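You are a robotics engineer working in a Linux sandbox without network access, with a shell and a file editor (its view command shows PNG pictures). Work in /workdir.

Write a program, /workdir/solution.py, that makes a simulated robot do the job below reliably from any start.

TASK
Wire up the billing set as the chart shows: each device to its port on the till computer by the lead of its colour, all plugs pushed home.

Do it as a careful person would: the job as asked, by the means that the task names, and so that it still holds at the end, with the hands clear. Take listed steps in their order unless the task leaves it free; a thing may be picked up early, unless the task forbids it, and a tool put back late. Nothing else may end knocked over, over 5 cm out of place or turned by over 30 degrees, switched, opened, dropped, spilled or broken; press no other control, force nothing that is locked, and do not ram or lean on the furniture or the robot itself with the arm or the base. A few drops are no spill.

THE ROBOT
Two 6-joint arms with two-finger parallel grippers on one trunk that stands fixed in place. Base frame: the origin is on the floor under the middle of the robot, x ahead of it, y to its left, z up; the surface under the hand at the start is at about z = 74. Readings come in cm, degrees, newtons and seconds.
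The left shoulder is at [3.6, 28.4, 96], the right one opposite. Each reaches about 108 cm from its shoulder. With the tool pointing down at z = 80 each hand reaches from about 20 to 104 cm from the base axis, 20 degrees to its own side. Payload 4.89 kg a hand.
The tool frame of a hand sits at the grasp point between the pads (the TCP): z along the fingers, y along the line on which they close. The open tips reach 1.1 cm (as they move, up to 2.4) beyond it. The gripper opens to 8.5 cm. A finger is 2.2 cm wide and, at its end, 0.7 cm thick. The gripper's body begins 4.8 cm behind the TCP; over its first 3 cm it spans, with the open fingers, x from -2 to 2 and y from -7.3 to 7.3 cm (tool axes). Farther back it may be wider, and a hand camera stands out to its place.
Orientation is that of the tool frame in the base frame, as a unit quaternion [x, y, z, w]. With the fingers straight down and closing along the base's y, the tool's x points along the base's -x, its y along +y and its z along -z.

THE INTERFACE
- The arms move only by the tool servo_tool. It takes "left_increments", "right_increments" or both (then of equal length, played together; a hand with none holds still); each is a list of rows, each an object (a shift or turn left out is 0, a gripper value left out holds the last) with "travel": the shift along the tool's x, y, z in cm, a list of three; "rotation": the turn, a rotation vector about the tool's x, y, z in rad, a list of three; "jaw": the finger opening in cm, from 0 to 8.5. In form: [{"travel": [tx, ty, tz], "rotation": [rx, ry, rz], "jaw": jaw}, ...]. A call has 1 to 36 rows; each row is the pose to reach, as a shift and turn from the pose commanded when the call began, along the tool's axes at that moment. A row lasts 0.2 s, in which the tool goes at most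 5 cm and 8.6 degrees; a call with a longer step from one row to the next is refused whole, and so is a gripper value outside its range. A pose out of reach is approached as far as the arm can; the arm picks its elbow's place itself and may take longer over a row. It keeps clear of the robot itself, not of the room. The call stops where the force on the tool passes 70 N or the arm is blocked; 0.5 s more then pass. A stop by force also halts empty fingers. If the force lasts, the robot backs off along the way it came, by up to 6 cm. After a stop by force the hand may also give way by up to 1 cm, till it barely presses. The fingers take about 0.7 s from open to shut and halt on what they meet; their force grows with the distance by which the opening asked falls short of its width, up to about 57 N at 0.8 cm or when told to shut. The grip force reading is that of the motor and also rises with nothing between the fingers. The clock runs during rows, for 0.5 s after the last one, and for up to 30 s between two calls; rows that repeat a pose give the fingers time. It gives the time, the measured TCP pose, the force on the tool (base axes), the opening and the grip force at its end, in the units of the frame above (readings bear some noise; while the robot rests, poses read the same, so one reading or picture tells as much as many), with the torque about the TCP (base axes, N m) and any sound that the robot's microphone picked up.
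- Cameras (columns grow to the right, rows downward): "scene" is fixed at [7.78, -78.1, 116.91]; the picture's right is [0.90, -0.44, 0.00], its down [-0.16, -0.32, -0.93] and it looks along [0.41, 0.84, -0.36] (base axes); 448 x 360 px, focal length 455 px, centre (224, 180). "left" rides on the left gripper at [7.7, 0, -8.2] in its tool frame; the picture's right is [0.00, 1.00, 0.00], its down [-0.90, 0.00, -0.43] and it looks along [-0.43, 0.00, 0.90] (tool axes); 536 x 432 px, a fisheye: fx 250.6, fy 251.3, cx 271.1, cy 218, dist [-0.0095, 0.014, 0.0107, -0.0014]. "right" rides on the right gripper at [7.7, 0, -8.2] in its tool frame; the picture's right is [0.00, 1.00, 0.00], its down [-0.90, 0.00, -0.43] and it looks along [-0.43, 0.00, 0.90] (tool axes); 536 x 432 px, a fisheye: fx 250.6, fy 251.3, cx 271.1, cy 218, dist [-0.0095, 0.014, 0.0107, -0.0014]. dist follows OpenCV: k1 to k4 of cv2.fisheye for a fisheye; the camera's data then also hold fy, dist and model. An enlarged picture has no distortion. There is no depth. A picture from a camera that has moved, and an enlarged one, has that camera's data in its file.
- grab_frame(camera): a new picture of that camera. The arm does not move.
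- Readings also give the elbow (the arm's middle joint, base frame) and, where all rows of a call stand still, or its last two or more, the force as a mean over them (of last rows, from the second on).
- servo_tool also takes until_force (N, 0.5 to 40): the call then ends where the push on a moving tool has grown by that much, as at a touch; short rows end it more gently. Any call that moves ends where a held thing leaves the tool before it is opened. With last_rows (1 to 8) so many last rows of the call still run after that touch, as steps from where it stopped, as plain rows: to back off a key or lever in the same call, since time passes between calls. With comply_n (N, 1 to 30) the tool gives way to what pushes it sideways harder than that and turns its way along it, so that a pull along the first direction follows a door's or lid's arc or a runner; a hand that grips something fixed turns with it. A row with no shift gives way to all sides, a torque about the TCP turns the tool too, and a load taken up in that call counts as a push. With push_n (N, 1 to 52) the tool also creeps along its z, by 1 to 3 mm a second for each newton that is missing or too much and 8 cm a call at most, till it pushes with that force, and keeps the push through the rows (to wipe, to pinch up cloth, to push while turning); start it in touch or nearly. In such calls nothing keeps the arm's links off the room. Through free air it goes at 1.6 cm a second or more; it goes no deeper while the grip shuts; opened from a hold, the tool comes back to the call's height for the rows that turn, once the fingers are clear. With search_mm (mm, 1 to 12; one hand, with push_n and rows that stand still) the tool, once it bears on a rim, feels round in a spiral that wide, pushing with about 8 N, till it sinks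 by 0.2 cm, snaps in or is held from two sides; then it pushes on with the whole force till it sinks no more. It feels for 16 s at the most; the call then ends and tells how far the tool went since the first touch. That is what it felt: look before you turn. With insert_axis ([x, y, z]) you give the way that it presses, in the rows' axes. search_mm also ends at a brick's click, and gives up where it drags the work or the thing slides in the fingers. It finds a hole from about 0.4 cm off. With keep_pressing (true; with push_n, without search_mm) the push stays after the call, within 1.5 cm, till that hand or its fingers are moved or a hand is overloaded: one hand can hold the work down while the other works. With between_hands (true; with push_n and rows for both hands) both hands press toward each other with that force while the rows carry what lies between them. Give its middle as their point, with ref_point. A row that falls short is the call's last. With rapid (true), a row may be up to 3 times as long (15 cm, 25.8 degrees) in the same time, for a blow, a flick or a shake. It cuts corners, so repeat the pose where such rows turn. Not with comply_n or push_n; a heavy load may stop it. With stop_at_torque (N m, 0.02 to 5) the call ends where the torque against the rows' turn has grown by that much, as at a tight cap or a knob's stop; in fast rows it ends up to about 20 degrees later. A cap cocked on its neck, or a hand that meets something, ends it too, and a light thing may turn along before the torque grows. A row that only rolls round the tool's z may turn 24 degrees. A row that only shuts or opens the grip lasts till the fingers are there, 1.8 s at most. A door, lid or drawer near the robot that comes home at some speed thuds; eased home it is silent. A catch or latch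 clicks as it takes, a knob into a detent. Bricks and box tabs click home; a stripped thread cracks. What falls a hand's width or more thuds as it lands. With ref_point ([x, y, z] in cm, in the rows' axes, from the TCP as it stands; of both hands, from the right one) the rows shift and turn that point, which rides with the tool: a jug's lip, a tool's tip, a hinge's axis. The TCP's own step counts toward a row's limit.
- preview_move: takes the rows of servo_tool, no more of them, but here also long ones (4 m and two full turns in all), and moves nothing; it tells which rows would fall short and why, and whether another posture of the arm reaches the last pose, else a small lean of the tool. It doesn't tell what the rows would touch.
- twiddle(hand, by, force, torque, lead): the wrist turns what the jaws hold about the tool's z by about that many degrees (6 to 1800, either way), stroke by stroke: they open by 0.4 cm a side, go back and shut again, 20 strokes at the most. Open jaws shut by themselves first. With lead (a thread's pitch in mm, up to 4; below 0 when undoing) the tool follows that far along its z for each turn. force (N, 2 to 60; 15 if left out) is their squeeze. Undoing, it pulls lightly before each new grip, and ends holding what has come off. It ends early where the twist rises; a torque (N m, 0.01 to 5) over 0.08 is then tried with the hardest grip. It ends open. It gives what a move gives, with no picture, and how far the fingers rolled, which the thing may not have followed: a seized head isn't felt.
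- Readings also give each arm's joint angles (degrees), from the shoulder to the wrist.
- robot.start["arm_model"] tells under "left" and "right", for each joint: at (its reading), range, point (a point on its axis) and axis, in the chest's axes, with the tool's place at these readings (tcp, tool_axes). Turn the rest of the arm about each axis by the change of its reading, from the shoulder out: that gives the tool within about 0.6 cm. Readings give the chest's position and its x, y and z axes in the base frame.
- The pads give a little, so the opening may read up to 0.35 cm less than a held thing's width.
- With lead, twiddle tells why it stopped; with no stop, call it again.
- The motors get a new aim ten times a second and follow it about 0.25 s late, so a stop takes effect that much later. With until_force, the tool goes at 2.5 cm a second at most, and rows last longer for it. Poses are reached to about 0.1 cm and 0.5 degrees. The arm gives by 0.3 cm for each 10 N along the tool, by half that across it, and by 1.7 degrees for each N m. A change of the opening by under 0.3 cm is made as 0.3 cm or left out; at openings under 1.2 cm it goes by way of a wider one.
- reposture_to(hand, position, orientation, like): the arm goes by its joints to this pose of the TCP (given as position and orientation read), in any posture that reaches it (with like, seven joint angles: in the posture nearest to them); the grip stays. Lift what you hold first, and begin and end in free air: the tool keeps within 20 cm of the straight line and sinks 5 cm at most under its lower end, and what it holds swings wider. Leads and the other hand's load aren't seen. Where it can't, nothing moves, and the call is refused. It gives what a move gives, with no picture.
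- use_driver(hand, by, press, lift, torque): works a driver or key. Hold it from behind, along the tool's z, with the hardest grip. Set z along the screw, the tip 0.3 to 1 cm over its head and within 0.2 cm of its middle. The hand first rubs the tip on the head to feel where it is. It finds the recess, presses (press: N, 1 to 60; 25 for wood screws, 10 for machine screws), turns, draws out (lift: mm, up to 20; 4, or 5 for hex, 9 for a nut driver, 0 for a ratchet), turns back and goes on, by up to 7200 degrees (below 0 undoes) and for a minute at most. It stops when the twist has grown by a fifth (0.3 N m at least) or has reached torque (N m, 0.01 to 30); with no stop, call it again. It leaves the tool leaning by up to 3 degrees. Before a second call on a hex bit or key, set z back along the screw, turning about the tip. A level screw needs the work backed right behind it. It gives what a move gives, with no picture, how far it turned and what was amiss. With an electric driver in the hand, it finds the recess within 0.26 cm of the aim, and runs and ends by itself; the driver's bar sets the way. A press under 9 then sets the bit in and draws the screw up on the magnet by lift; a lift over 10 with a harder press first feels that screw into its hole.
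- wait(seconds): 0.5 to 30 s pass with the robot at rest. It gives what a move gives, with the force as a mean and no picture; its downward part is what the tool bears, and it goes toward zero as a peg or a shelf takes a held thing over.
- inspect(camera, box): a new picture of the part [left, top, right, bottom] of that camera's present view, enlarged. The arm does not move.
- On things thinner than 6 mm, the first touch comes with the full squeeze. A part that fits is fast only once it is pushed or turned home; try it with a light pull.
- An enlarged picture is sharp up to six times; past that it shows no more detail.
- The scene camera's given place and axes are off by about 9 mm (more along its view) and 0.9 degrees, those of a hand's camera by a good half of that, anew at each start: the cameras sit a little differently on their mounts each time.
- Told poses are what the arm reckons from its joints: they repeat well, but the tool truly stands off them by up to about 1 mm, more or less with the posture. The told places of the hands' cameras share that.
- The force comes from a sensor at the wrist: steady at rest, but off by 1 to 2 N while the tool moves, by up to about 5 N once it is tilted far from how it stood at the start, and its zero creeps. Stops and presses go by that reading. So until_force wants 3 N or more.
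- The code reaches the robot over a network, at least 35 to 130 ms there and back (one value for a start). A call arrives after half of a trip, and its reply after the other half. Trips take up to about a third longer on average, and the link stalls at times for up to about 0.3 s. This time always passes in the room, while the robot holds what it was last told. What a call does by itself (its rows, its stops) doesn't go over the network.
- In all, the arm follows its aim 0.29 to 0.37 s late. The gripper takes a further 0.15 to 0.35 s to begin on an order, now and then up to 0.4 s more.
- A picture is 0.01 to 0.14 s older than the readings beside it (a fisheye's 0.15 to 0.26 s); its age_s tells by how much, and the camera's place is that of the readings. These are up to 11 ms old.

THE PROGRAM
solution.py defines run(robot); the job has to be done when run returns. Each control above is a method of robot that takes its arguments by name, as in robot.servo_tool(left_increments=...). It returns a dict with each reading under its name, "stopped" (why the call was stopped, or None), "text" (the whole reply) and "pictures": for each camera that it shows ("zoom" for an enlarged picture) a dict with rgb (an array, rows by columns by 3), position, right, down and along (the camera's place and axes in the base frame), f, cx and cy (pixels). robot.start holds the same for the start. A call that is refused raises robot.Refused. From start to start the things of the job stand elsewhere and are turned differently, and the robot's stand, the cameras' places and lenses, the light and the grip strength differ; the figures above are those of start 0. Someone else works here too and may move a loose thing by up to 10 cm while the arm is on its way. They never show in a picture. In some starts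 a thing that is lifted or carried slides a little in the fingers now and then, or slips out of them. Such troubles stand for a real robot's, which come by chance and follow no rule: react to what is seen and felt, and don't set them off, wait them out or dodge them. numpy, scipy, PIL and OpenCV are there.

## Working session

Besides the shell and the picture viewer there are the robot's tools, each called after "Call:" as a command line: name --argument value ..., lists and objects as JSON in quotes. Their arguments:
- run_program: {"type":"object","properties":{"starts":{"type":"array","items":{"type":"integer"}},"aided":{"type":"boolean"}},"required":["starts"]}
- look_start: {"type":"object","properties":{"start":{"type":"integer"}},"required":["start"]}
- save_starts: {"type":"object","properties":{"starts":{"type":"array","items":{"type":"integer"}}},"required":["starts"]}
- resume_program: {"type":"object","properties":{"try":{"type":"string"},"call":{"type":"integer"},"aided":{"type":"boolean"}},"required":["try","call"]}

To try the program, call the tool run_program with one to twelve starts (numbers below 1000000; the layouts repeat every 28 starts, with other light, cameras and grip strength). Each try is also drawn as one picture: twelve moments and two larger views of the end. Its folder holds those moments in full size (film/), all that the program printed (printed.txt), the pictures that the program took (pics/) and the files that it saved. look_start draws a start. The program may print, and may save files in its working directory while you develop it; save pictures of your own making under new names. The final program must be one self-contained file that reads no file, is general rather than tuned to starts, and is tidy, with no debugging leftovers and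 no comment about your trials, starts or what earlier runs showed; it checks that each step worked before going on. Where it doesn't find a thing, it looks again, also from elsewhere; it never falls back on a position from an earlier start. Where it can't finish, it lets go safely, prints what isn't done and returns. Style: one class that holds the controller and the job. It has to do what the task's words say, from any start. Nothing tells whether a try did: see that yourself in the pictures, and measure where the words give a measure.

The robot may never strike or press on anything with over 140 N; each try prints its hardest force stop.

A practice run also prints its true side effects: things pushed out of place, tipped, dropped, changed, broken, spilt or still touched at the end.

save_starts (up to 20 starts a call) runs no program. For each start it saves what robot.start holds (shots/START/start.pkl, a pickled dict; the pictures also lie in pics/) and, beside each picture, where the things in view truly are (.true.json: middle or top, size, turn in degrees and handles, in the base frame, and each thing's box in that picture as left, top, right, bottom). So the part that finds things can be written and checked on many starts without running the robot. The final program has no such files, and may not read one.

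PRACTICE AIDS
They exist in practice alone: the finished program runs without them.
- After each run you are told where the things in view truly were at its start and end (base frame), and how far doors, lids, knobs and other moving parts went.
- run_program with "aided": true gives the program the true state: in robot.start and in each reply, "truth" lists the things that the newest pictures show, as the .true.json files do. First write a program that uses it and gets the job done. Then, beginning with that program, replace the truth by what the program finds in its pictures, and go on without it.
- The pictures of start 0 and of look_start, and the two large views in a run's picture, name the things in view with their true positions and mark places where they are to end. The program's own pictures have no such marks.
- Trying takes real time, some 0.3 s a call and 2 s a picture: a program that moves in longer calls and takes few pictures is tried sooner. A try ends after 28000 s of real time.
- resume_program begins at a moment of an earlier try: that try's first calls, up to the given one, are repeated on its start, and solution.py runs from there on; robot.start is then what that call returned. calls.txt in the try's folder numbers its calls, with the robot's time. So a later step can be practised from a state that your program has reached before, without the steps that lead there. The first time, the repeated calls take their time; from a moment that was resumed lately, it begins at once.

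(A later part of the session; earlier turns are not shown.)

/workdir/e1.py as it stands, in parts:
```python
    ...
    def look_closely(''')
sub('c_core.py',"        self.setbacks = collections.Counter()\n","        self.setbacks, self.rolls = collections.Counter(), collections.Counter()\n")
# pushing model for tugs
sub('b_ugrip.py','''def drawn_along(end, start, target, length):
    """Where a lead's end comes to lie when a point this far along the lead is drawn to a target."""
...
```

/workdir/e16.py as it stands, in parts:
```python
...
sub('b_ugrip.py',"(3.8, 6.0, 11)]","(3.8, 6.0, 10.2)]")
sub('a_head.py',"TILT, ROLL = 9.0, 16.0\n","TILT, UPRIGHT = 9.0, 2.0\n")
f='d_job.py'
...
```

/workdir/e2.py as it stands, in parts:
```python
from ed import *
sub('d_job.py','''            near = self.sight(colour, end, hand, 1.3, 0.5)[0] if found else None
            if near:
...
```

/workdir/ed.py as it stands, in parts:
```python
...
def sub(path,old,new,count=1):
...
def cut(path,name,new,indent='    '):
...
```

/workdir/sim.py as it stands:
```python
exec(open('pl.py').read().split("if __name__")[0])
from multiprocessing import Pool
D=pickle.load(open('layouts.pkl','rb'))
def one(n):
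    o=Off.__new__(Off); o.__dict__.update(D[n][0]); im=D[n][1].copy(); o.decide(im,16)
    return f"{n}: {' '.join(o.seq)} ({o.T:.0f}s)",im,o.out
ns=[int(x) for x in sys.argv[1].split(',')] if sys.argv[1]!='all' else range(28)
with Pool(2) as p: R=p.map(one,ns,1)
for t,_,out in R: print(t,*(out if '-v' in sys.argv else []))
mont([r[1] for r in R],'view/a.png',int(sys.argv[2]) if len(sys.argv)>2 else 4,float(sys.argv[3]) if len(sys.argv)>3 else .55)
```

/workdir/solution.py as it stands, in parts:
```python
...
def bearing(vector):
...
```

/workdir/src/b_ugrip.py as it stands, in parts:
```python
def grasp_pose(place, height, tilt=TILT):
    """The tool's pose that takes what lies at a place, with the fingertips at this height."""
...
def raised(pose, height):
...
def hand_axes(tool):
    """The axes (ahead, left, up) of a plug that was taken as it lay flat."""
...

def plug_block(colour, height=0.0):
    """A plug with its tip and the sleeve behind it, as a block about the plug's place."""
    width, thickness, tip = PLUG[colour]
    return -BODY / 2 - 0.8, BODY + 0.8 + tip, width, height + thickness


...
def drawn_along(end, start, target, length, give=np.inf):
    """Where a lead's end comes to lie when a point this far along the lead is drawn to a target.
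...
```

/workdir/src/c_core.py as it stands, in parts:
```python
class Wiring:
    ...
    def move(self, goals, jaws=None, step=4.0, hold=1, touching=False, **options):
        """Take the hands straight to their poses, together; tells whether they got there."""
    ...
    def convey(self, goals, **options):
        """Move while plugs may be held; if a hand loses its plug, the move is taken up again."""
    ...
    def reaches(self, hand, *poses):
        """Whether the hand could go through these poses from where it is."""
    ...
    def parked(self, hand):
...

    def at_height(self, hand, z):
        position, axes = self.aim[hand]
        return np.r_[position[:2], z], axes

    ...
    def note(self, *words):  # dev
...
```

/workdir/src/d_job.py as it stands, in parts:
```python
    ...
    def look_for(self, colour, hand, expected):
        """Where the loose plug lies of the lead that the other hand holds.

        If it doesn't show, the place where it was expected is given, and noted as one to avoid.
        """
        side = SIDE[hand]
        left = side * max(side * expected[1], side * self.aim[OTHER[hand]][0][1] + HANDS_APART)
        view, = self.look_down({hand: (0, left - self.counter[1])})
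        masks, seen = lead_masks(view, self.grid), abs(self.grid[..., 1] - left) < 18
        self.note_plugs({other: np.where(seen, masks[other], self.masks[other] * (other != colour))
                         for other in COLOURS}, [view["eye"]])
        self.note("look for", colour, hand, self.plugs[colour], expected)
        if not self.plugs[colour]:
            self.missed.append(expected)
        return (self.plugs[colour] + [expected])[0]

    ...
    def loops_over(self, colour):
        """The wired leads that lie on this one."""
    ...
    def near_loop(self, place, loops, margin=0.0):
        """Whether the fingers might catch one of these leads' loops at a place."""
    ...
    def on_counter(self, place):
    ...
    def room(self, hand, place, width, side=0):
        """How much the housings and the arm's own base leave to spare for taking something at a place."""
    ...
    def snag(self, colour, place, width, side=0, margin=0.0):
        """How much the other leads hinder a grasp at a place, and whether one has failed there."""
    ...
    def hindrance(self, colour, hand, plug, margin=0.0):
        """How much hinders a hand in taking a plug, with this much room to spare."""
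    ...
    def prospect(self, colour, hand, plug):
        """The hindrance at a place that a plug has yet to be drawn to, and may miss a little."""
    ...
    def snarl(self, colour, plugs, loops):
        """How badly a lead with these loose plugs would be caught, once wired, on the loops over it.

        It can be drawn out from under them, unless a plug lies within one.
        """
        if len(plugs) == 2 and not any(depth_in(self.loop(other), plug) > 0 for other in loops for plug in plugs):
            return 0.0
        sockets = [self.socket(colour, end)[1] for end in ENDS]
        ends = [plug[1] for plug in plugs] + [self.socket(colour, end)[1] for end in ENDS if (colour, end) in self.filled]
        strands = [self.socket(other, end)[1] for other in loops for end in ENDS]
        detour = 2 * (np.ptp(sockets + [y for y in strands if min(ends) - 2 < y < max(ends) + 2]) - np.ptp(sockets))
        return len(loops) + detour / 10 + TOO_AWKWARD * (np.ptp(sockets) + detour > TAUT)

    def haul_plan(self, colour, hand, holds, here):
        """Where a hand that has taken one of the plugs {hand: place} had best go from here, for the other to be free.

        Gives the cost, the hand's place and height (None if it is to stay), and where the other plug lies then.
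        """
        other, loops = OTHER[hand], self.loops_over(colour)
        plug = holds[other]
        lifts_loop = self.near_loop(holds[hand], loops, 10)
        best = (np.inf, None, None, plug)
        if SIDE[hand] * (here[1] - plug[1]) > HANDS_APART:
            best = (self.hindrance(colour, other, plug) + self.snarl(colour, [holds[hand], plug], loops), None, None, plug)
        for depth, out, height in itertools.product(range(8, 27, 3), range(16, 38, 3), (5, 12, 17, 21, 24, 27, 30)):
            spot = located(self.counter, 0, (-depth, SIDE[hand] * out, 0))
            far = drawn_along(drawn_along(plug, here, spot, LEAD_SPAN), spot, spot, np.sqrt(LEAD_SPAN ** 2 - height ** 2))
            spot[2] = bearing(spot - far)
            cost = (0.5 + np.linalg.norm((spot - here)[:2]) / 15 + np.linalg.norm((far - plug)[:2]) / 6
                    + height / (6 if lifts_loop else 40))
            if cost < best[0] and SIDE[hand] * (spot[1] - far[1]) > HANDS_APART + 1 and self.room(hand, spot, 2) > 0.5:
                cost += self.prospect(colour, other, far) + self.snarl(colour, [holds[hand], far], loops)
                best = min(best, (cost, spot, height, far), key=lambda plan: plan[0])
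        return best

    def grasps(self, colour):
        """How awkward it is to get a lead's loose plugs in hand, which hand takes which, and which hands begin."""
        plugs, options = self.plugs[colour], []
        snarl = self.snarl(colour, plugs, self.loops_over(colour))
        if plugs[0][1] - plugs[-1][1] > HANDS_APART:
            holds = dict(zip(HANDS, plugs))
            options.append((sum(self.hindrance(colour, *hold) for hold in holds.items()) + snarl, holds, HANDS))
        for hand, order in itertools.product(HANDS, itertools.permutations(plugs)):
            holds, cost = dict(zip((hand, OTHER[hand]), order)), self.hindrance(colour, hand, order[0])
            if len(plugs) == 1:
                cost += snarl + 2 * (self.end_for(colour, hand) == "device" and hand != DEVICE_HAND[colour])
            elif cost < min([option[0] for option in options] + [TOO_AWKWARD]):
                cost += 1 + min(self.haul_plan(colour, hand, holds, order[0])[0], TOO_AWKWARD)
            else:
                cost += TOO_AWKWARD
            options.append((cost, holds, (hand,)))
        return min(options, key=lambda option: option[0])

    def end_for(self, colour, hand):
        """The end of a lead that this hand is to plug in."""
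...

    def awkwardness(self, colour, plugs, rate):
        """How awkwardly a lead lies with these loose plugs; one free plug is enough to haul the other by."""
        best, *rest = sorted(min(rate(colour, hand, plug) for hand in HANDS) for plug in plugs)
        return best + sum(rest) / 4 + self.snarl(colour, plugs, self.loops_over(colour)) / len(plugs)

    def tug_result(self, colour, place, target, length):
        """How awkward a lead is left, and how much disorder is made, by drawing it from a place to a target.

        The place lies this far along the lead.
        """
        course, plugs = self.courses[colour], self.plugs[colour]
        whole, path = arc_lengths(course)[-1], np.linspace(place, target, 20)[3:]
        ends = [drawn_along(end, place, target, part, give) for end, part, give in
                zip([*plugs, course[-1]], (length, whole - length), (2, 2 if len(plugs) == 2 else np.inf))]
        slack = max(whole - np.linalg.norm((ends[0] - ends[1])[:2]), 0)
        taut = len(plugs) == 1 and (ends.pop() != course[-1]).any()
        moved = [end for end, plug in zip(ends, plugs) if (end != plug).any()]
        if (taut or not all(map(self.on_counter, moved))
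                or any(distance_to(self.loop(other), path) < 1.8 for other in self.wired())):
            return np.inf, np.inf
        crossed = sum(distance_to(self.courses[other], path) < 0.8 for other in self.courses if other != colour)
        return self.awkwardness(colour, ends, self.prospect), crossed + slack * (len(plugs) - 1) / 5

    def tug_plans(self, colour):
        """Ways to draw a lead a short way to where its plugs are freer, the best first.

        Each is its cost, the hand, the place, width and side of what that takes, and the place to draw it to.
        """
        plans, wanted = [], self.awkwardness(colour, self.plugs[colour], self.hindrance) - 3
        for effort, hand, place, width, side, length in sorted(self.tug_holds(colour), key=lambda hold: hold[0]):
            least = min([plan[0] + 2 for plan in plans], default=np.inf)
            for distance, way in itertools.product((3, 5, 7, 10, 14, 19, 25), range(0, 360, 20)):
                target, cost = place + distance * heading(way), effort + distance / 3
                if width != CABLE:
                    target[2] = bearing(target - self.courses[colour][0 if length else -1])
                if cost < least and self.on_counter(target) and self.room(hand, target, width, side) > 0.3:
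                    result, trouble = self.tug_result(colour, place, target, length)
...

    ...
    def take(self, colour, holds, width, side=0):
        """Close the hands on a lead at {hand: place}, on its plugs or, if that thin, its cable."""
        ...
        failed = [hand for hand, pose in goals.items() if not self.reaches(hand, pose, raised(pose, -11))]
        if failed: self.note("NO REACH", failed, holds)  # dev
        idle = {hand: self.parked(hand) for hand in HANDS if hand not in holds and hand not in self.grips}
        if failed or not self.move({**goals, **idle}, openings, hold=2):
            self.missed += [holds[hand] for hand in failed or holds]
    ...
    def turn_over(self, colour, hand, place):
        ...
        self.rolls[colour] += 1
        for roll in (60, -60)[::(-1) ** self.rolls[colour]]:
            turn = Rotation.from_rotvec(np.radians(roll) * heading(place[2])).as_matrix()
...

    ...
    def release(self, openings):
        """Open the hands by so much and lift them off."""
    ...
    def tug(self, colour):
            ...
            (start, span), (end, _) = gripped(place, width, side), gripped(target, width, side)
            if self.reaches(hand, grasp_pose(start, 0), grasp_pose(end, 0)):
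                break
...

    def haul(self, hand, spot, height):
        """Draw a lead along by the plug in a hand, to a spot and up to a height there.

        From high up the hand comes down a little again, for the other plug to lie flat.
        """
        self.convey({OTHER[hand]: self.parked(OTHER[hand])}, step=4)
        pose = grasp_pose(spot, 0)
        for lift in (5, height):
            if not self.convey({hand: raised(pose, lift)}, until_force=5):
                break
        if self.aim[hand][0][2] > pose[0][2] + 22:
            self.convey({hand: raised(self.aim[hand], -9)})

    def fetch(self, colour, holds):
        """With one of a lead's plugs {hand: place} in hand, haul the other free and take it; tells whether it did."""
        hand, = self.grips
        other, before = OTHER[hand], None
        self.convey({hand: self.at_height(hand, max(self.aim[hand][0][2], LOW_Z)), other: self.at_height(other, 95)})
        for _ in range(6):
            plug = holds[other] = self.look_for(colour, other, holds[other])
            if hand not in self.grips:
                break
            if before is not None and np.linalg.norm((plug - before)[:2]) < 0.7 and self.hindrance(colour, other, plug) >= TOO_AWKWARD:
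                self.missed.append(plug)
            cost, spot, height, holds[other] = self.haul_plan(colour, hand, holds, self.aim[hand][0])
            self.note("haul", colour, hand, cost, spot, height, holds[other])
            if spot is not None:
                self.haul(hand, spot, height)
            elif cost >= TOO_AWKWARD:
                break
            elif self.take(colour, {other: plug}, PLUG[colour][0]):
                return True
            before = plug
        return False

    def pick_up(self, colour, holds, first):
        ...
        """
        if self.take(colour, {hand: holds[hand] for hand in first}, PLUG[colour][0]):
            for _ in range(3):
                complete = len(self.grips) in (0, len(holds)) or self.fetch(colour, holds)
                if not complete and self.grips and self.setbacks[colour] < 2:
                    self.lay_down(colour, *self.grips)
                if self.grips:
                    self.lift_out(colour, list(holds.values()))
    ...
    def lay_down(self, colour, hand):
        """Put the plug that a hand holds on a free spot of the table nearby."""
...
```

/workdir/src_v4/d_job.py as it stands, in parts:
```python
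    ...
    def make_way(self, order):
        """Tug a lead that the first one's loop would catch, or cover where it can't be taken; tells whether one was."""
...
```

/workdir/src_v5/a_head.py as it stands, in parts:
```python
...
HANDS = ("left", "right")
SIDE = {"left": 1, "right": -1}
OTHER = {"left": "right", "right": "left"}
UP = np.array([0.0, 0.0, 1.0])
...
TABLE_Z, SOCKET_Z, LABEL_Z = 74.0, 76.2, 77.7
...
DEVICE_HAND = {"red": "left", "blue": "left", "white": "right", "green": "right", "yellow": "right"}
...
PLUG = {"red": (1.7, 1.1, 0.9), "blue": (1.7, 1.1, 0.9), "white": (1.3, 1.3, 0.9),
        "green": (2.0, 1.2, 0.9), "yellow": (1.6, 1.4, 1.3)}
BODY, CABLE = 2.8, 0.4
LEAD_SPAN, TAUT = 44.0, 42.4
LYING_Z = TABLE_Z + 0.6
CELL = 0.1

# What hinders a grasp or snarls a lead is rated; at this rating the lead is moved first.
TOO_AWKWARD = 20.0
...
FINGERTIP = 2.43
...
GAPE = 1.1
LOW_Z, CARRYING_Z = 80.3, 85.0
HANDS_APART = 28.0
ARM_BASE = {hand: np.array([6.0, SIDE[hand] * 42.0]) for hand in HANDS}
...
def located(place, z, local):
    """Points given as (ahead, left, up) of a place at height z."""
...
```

```bash
cd /workdir && cat > e3.py <<'EOF'
from ed import *
sub('a_head.py',"LEAD_SPAN, TAUT = 44.0, 42.4\n","LEAD_SPAN, TAUT = 44.0, 42.4\n# How far from a hand the far plug lies once the near one has been raised to a height.\nHAUL_REACH = {5: 43.7, 12: 41.5, 17: 39.2, 21: 36.5, 24: 35.2, 27: 33.5, 30: 31.0}\n")
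sub('a_head.py',"HANDS_APART = 28.0","HANDS_APART = 24.0")
sub('b_ugrip.py','''def plug_block(''','''def apart(holds, margin=0.0):
    """Whether both hands have room at these places {hand: place}."""
    between = (holds["left"] - holds["right"])[:2]
    return between[1] > 14 + margin and np.linalg.norm(between) > HANDS_APART + margin


def plug_block(''')
sub('c_core.py','''    def at_height(''','''    def make_way(self, hand, *places):
        """Park a hand, farther out and up if the other one is to work at places on its side."""
        position, axes = self.parked(hand)
        excess = max([SIDE[hand] * (place[1] - position[1]) + 30 for place in places] + [0])
        if excess:
            self.convey({hand: (position + 8 * UP, axes)}, step=4)
        self.convey({hand: (position + (0, SIDE[hand] * excess, 8 * bool(excess)), axes)}, step=4)

    def at_height(''')
sub('d_job.py','''        left = side * max(side * expected[1], side * self.aim[OTHER[hand]][0][1] + HANDS_APART)
''','''        left = side * max(side * expected[1], side * self.aim[OTHER[hand]][0][1] + HANDS_APART + 3)
        left = min(left, self.counter[1] + 30)
''')
sub('d_job.py',"detour / 10 + TOO_AWKWARD * (","detour / 10 + 2 * TOO_AWKWARD * (")
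cut('d_job.py','haul_plan','''    def haul_plan(self, colour, hand, holds, here, lift=5):
        """Where a hand that holds one of the plugs {hand: place} here, this high, had best go for the other to be free.

        Gives the cost, the hand's place and height (None if it is to stay), and where the other plug lies then.
        """
        other, loops = OTHER[hand], self.loops_over(colour)
        plug = holds[other]
        lifts_loop = self.near_loop(holds[hand], loops, 10)
        heights = [height for height in HAUL_REACH if height > lift - 2]
        best = (np.inf, None, None, plug)
        if apart({hand: here, other: plug}):
            best = (self.hindrance(colour, other, plug) + self.snarl(colour, [holds[hand], plug], loops), None, None, plug)
        for depth, out, height in itertools.product(range(8, 27, 3), range(16, 38, 3), heights):
            spot = located(self.counter, 0, (-depth, SIDE[hand] * out, 0))
            far = drawn_along(plug, here, spot, HAUL_REACH[heights[0]], 3)
            far = drawn_along(far, spot, spot, HAUL_REACH[height])
            spot[2] = bearing(spot - far)
            cost = (0.5 + np.linalg.norm((spot - here)[:2]) / 15 + np.linalg.norm((far - plug)[:2]) / 6
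                    + height / (6 if lifts_loop else 40) + max(height - 21, 0) / 6
                    + 2 * max(self.counter[0] - far[0] - 26, 0))
            if cost < best[0] and apart({hand: spot, other: far}, 3) and self.room(hand, spot, 2) > 0.5:
                cost += self.prospect(colour, other, far) + self.snarl(colour, [holds[hand], far], loops)
                best = min(best, (cost, spot, height, far), key=lambda plan: plan[0])
        return best
''')
cut('d_job.py','grasps','''    def grasps(self, colour):
        """How awkward it is to get a lead's loose plugs in hand, which hand takes which, and which hands begin."""
        plugs = self.plugs[colour]
        snarl = self.snarl(colour, plugs, self.loops_over(colour))
        if len(plugs) == 1:
            options = [(self.hindrance(colour, hand, plugs[0]) + snarl
                        + 2 * (self.end_for(colour, hand) == "device" and hand != DEVICE_HAND[colour]),
                        {hand: plugs[0]}, (hand,)) for hand in HANDS]
        else:
            holds = dict(zip(HANDS, plugs))
            costs = {hand: self.hindrance(colour, hand, plug) for hand, plug in holds.items()}
            options = [(sum(costs.values()) + snarl if apart(holds) else np.inf, holds, HANDS)]
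            for hand, cost in costs.items():
                worthwhile = cost < min(options[0][0], TOO_AWKWARD)
                haul = self.haul_plan(colour, hand, holds, holds[hand])[0] if worthwhile else np.inf
                options.append((cost + 1 + min(haul, TOO_AWKWARD), holds, (hand,)))
        return min(options, key=lambda option: option[0])
''')
cut('d_job.py','awkwardness','''    def awkwardness(self, colour, plugs, rate):
        """How awkwardly a lead lies with these loose plugs.

        If it lies stretched across the counter, one free plug is enough to haul the other by.
        """
        snarl = self.snarl(colour, plugs, self.loops_over(colour)) / len(plugs) ** 2
        if len(plugs) == 1:
            return min(rate(colour, hand, plugs[0]) for hand in HANDS) + snarl
        holds = dict(zip(HANDS, sorted(plugs, key=lambda plug: -plug[1])))
        best, worst = sorted(rate(colour, *hold) for hold in holds.items())
        stretched = holds["left"][1] - holds["right"][1] > 34
        return best + (worst / 4 if stretched else worst + TOO_AWKWARD * (not apart(holds))) + snarl
''')
sub('d_job.py',"return self.awkwardness(colour, ends, self.prospect), crossed + slack * (len(plugs) - 1) / 5",
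 "disorder = crossed * (1 + max(place[0] - target[0], 0) / 2) + slack * (len(plugs) - 1) / 5\n        return self.awkwardness(colour, ends, self.prospect), disorder")
sub('d_job.py',"(3, 5, 7, 10, 14, 19, 25)","(3, 5, 7, 10, 14, 19, 25, 32)")
sub('d_job.py','''        idle = {hand: self.parked(hand) for hand in HANDS if hand not in holds and hand not in self.grips}
        if failed or not self.move({**goals, **idle}, openings, hold=2):''','''        if failed or not self.move(goals, openings, hold=2):''')
sub('d_job.py','''            if self.reaches(hand, grasp_pose(start, 0), grasp_pose(end, 0)):''','''            self.make_way(OTHER[hand], start, end)
            if self.reaches(hand, grasp_pose(start, 0), grasp_pose(end, 0)):''')
cut('d_job.py','haul','''    def haul(self, hand, spot, height):
        """Draw a lead along by the plug in a hand, to a spot and up to a height there.

        From high up the hand comes down a little again, for the other plug to lie flat.
        """
        self.make_way(OTHER[hand])
        pose = grasp_pose(spot, 0)
        for lift in (max(self.lift_of(hand), 5), height):
            if not self.convey({hand: raised(pose, lift)}, until_force=5):
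                break
        if self.lift_of(hand) > 22:
            self.convey({hand: raised(self.aim[hand], 20 - self.lift_of(hand))})

    def lift_of(self, hand):
        """How high a hand's fingertips are above the table."""
        return self.aim[hand][0][2] - FINGERTIP - TABLE_Z
''')
cut('d_job.py','fetch','''    def fetch(self, colour, holds):
        """With one of a lead's plugs {hand: place} in hand, haul the other free and take it; tells whether it did."""
        hand, = self.grips
        other, width, hauls = OTHER[hand], PLUG[colour][0], 0
        self.convey({hand: self.at_height(hand, max(self.aim[hand][0][2], LOW_Z)),
                     other: self.at_height(other, max(self.aim[other][0][2], 95))})
        for _ in range(7):
            plug = holds[other] = self.look_for(colour, other, holds[other])
            if hand not in self.grips:
                break
            cost, spot, height, far = self.haul_plan(colour, hand, holds, self.aim[hand][0], self.lift_of(hand))
            self.note("haul", colour, hand, cost, spot, height, far)
            if spot is not None and hauls < 4:
                holds[other], hauls = far, hauls + 1
                self.haul(hand, spot, height)
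            elif cost >= 2 * TOO_AWKWARD or self.room(other, plug, width) < -0.2:
                break
            elif self.take(colour, {other: plug}, width):
                return True
        return False
''')
sub('d_job.py','''        if self.take(colour, {hand: holds[hand] for hand in first}, PLUG[colour][0]):
''','''        if len(first) == 1:
            self.make_way(OTHER[first[0]], holds[first[0]])
        if self.take(colour, {hand: holds[hand] for hand in first}, PLUG[colour][0]):
''')
sub('d_job.py',"                    self.lay_down(colour, *self.grips)\n","                    hand, = self.grips\n                    self.lay_down(colour, hand, holds[OTHER[hand]])\n")
cut('d_job.py','lay_down','''    def lay_down(self, colour, hand, far=None):
        """Put the plug that a hand holds on a free spot of the table nearby.

        If the other plug lies loose at a far place, a spot is preferred where the lead comes to lie straight.
        """
        here, width = self.aim[hand][0], PLUG[colour][0]
        yaw = bearing(hand_axes(self.aim[hand][1])[:, 0])
        costs = {}
        for x, y in itertools.product(here[0] + np.arange(-14, 15), here[1] + np.arange(-14, 15)):
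            spot = np.array([x, y, yaw if far is None else bearing((x, y) - far[:2])])
            if self.on_counter(spot) and x > self.counter[0] - 22 and self.room(hand, spot, width) > 2:
                slack = 0 if far is None else max(TAUT - np.linalg.norm((spot - far)[:2]), 0)
                costs[tuple(spot)] = np.linalg.norm((spot - here)[:2]) + 2 * slack + 4 * self.snag(colour, spot, width, 0, 1)
        self.note("LAY DOWN", colour, hand, self.grips[hand])
        if costs:
            self.convey({hand: raised(grasp_pose(min(costs, key=costs.get), 0), 4)}, until_force=8)
        self.move({hand: self.at_height(hand, TABLE_Z + FINGERTIP + 0.4)}, step=0.5, until_force=4)
        self.release({hand: width + GAPE})
''')
sub('d_job.py',"for roll in (60, -60)[::(-1) ** self.rolls[colour]]:","for roll in np.multiply((58, 44, -58, -44), (-1) ** self.rolls[colour]) if self.rolls[colour] < 4 else ():")
sub('d_job.py',"""        if failed: self.note("NO REACH", failed, holds)  # dev""","""        if failed: self.note("NO REACH", failed, holds)  # dev""")
EOF
python3 e3.py && ./mk.sh && grep -n "haul_plan\|HANDS_APART" pl.py sim.py solution.py | cut -c1-170; python3 sim.py all 2>&1 | tail -30
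```

```text
pl.py:41:            cost,spot,h,far=s.haul_plan(c,first[0],holds,holds[first[0]]); C=s.counter; rel=lambda p:'%.0f,%.0f'%(C[0]-p[0],p[1]-C[1])
solution.py:62:HANDS_APART = 24.0
solution.py:480:    return between[1] > 14 + margin and np.linalg.norm(between) > HANDS_APART + margin
solution.py:976:        left = side * max(side * expected[1], side * self.aim[OTHER[hand]][0][1] + HANDS_APART + 3)
solution.py:1054:    def haul_plan(self, colour, hand, holds, here, lift=5):
solution.py:1093:                haul = self.haul_plan(colour, hand, holds, holds[hand])[0] if worthwhile else np.inf
solution.py:1351:            cost, spot, height, far = self.haul_plan(colour, hand, holds, self.aim[hand][0], self.lift_of(hand))
0: G B W3~2.8 Y3[r 17,-16 h5 pull7>20,25] R (0s)
1: G B W8[r 8,-31 h5 pull11>15,12]~2.8 Y4[r 20,-16 h12 pull5>23,25] R3[l 23,16 h12 pull5>23,-25] (0s)
2: B5[l 26,25 h21 pull8>7,-6] G6[l 14,25 h5 pull6>4,-17]~2.6 W4[r 17,-34 h21 pull11>17,2] Y R (0s)
3: G W B10[l 17,28 h17 pull5>5,-9]~3.6 Y R4[l 14,16 h17 pull9>23,-22] (0s)
4: Tg/7 B4^[l 26,28 h21 pull9>6,-3] Y2 G3~2.6 W5[r 11,-16 h5 pull9>20,24] R (3s)
5: G4[l 8,16 h12 pull6>7,-25] B4[r 8,-25 h5 pull6>6,19] W6[r 20,-22 h5 pull5>14,21]~2.8 Y12[r 11,-16 h5 pull1>20,24]~5.4 R5[l 11,25 h5 pull12>23,-17] (0s)
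6: G4[r 8,-28 h17 pull9>6,11] B9[l 20,31 h30 pull20>9,2] W3~2.8 Y R (0s)
7: G B4[l 17,19 h5 pull6>13,-22] W3~2.8 R1 Y3[r 23,-16 h17 pull5>25,23] (0s)
8: Y3[r 8,-25 h5 pull5>4,19] B6[l 23,31 h21 pull17>10,-3] G9[r 17,-37 h21 pull16>7,-2] W5[r 8,-16 h5 pull8>20,23] R (0s)
9: G B3[l 20,19 h12 pull1>4,-19] W3~2.8 Y R (0s)
10: B G6[r 23,-37 h17 pull19>7,-1] W3~2.8 Y7[r 23,-34 h21 pull24>20,2] R3[r 23,-28 h17 pull6>25,11] (0s)
11: Tb10 B6^[r 26,-22 h21 pull18>13,12] G3^~2.6 W5[l 8,22 h5 pull0>14,-21]~2.8 Y7[r 23,-34 h21 pull24>19,2] R (1s)
12: B1 G6[l 11,25 h5 pull6>5,-18]~2.6 Y6[r 14,-16 h5 pull2>21,24] W4~3.8 R3[l 23,19 h5 pull6>24,-25] (0s)
13: B G6[r 17,-37 h21 pull17>10,-1] Tw~7 W9[l 8,19 h5 pull1>16,-16]~2.8 Y3[r 26,-37 h5 pull8>21,6] R (3s)
14: G Tb~11 B7[l 23,28 h30 pull14>8,1] W3~2.8 Y R (3s)
15: B6[r 26,-19 h21 pull17>10,14] G3~2.6 W3~2.8 Y8[r 26,-22 h5 pull6>15,20]~4.4 R (0s)
16: G4[l 20,16 h12 pull8>6,-23] B W3~2.8 Y R3[l 23,19 h12 pull5>26,-22] (0s)
17: Tb/6 W1 B2~1.8 G7[l 8,19 h5 pull5>12,-25]~3.6 R1 Y3[r 20,-19 h12 pull5>23,22] (1s)
18: Tb/6 B G3~2.6 W3~2.8 Y R (1s)
19: B6[r 20,-16 h5 pull0>7,26] G3~2.6 W4~2.8 Y8[r 17,-25 h5 pull7>15,19]~4.4 R4[l 14,28 h5 pull8>25,-14] (0s)
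20: G B2[l 14,22 h5 pull1>10,-19] W3~2.8 Y R6[r 23,-25 h21 pull7>27,11] (0s)
21: B G3~2.6 W5[r 17,-34 h21 pull16>18,2] Y R (0s)
22: G1 B5[l 14,22 h5 pull1>5,-18] W3~2.8 Y R (0s)
23: G Y Tb~16 W Tb24 Tb~16 Tb14 Tb~12 B6~4.6 R (11s)
24: Tg/5 B3[l 17,31 h12 pull6>6,-9] G3~2.6 W8[r 20,-37 h17 pull17>17,2] R4[r 17,-16 h5 pull8>19,25] Y3[r 17,-22 h5 pull5>23,21] (2s)
25: G3[l 8,19 h12 pull6>8,-22] B3[l 11,19 h17 pull5>13,-20] Y W4~3.8 R (0s)
26: B1 G3~2.6 W3~2.8 Y R (0s)
27: G3[r 8,-22 h17 pull6>5,17] B1 W3~2.8 R6[r 8,-19 h21 pull8>15,17]~1.8 Y4[r 23,-16 h5 pull9>19,25] (0s)
```

```bash
cd /workdir && cat > e4.py <<'EOF'
from ed import *
sub('d_job.py','''            if cost < best[0] and apart({hand: spot, other: far}, 3) and self.room(hand, spot, 2) > 0.5:
''','''            shoved = SIDE[hand] * (plug[1] - far[1]) > 0.5
            if cost < best[0] and not shoved and apart({hand: spot, other: far}, 3) and self.room(hand, spot, 2) > 0.5:
''')
EOF
python3 e4.py && ./mk.sh && python3 sim.py all 2>&1 | tail -30
```

```text
0: G B W3~2.8 Y5[r 20,-31 h21 pull13>20,5] R (0s)
1: G B W8[r 8,-31 h5 pull11>15,12]~2.8 Y4[r 20,-16 h12 pull5>23,25] R3[l 23,16 h12 pull5>23,-25] (0s)
2: B5[l 26,25 h21 pull8>7,-6] G6[l 14,25 h5 pull6>4,-17]~2.6 W4[r 17,-34 h21 pull11>17,2] Y R (0s)
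3: G W B10[l 17,28 h17 pull5>5,-9]~3.6 Y R4[l 14,16 h17 pull9>23,-22] (0s)
4: Tg/7 B4^[l 26,28 h21 pull9>6,-3] Y2 G3~2.6 W7[r 17,-37 h17 pull13>18,2] R (3s)
5: G4[l 8,16 h12 pull6>7,-25] B4[r 8,-25 h5 pull6>6,19] W6[r 20,-22 h5 pull5>14,21]~2.8 Y14[r 11,-31 h5 pull11>18,12]~5.4 R5[l 11,25 h5 pull12>23,-17] (0s)
6: G4[r 8,-28 h17 pull9>6,11] B9[l 20,31 h30 pull20>9,2] W3~2.8 Y R (0s)
7: G B6[l 17,31 h12 pull6>14,-10]~2.6 W3~2.8 R1 Y3[r 23,-16 h17 pull5>25,23] (0s)
8: Y3[r 8,-25 h5 pull5>4,19] B6[l 23,31 h21 pull17>10,-3] G9[r 17,-37 h21 pull16>7,-2] W7[r 17,-37 h17 pull14>18,2] R (0s)
9: G B3[l 20,19 h12 pull1>4,-19] W3~2.8 Y R (0s)
10: B G6[r 23,-37 h17 pull19>7,-1] W3~2.8 Y7[r 23,-34 h21 pull24>20,2] R3[r 23,-28 h17 pull6>25,11] (0s)
11: Tb10 B6^[r 26,-22 h21 pull18>13,12] G3^~2.6 W5[l 8,22 h5 pull0>14,-21]~2.8 Y7[r 23,-34 h21 pull24>19,2] R (1s)
12: B1 G6[l 11,25 h5 pull6>5,-18]~2.6 Y9[r 17,-37 h17 pull20>19,2] W4~3.8 R3[l 23,19 h5 pull6>24,-25] (0s)
13: B G6[r 17,-37 h21 pull17>10,-1] Tw~7 W9[l 11,31 h17 pull7>15,-8]~2.8 Y3[r 26,-37 h5 pull8>21,6] R (3s)
14: G Tb~11 B7[l 23,28 h30 pull14>8,1] W3~2.8 Y R (3s)
15: B6[r 26,-19 h21 pull17>10,14] G3~2.6 W3~2.8 Y8[r 26,-22 h5 pull6>15,20]~4.4 R (0s)
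16: G4[l 20,16 h12 pull8>6,-23] B W3~2.8 Y R3[l 23,19 h12 pull5>26,-22] (0s)
17: Tb/6 W1 B2~1.8 G7[l 8,19 h5 pull5>12,-25]~3.6 R1 Y3[r 20,-19 h12 pull5>23,22] (1s)
18: Tb/6 B G3~2.6 W3~2.8 Y R (1s)
19: B6[r 20,-16 h5 pull0>7,26] G3~2.6 W4~2.8 Y8[r 17,-25 h5 pull7>15,19]~4.4 R4[l 14,28 h5 pull8>25,-14] (0s)
20: G B5[l 20,22 h5 pull0>10,-18] W3~2.8 Y R6[r 23,-25 h21 pull7>27,11] (0s)
21: B G3~2.6 W5[r 17,-34 h21 pull16>18,2] Y R (0s)
22: G1 B6[l 17,31 h5 pull6>7,-11]~2.6 W3~2.8 Y R (0s)
23: G Y Tb~16 W Tb24 Tb~16 Tb14 Tb~12 B6~4.6 R (11s)
24: Tg/5 B3[l 17,31 h12 pull6>6,-9] G3~2.6 W8[r 20,-37 h17 pull17>17,2] R5[r 14,-37 h12 pull12>19,4] Y3[r 17,-22 h5 pull5>23,21] (2s)
25: G3[l 8,19 h12 pull6>8,-22] B3[l 11,19 h17 pull5>13,-20] Y W4~3.8 R (0s)
26: B1 G3~2.6 W3~2.8 Y R (0s)
27: G3[r 8,-22 h17 pull6>5,17] B1 W3~2.8 R6[r 8,-19 h21 pull8>15,17]~1.8 Y4[r 20,-31 h21 pull11>20,5] (0s)
```

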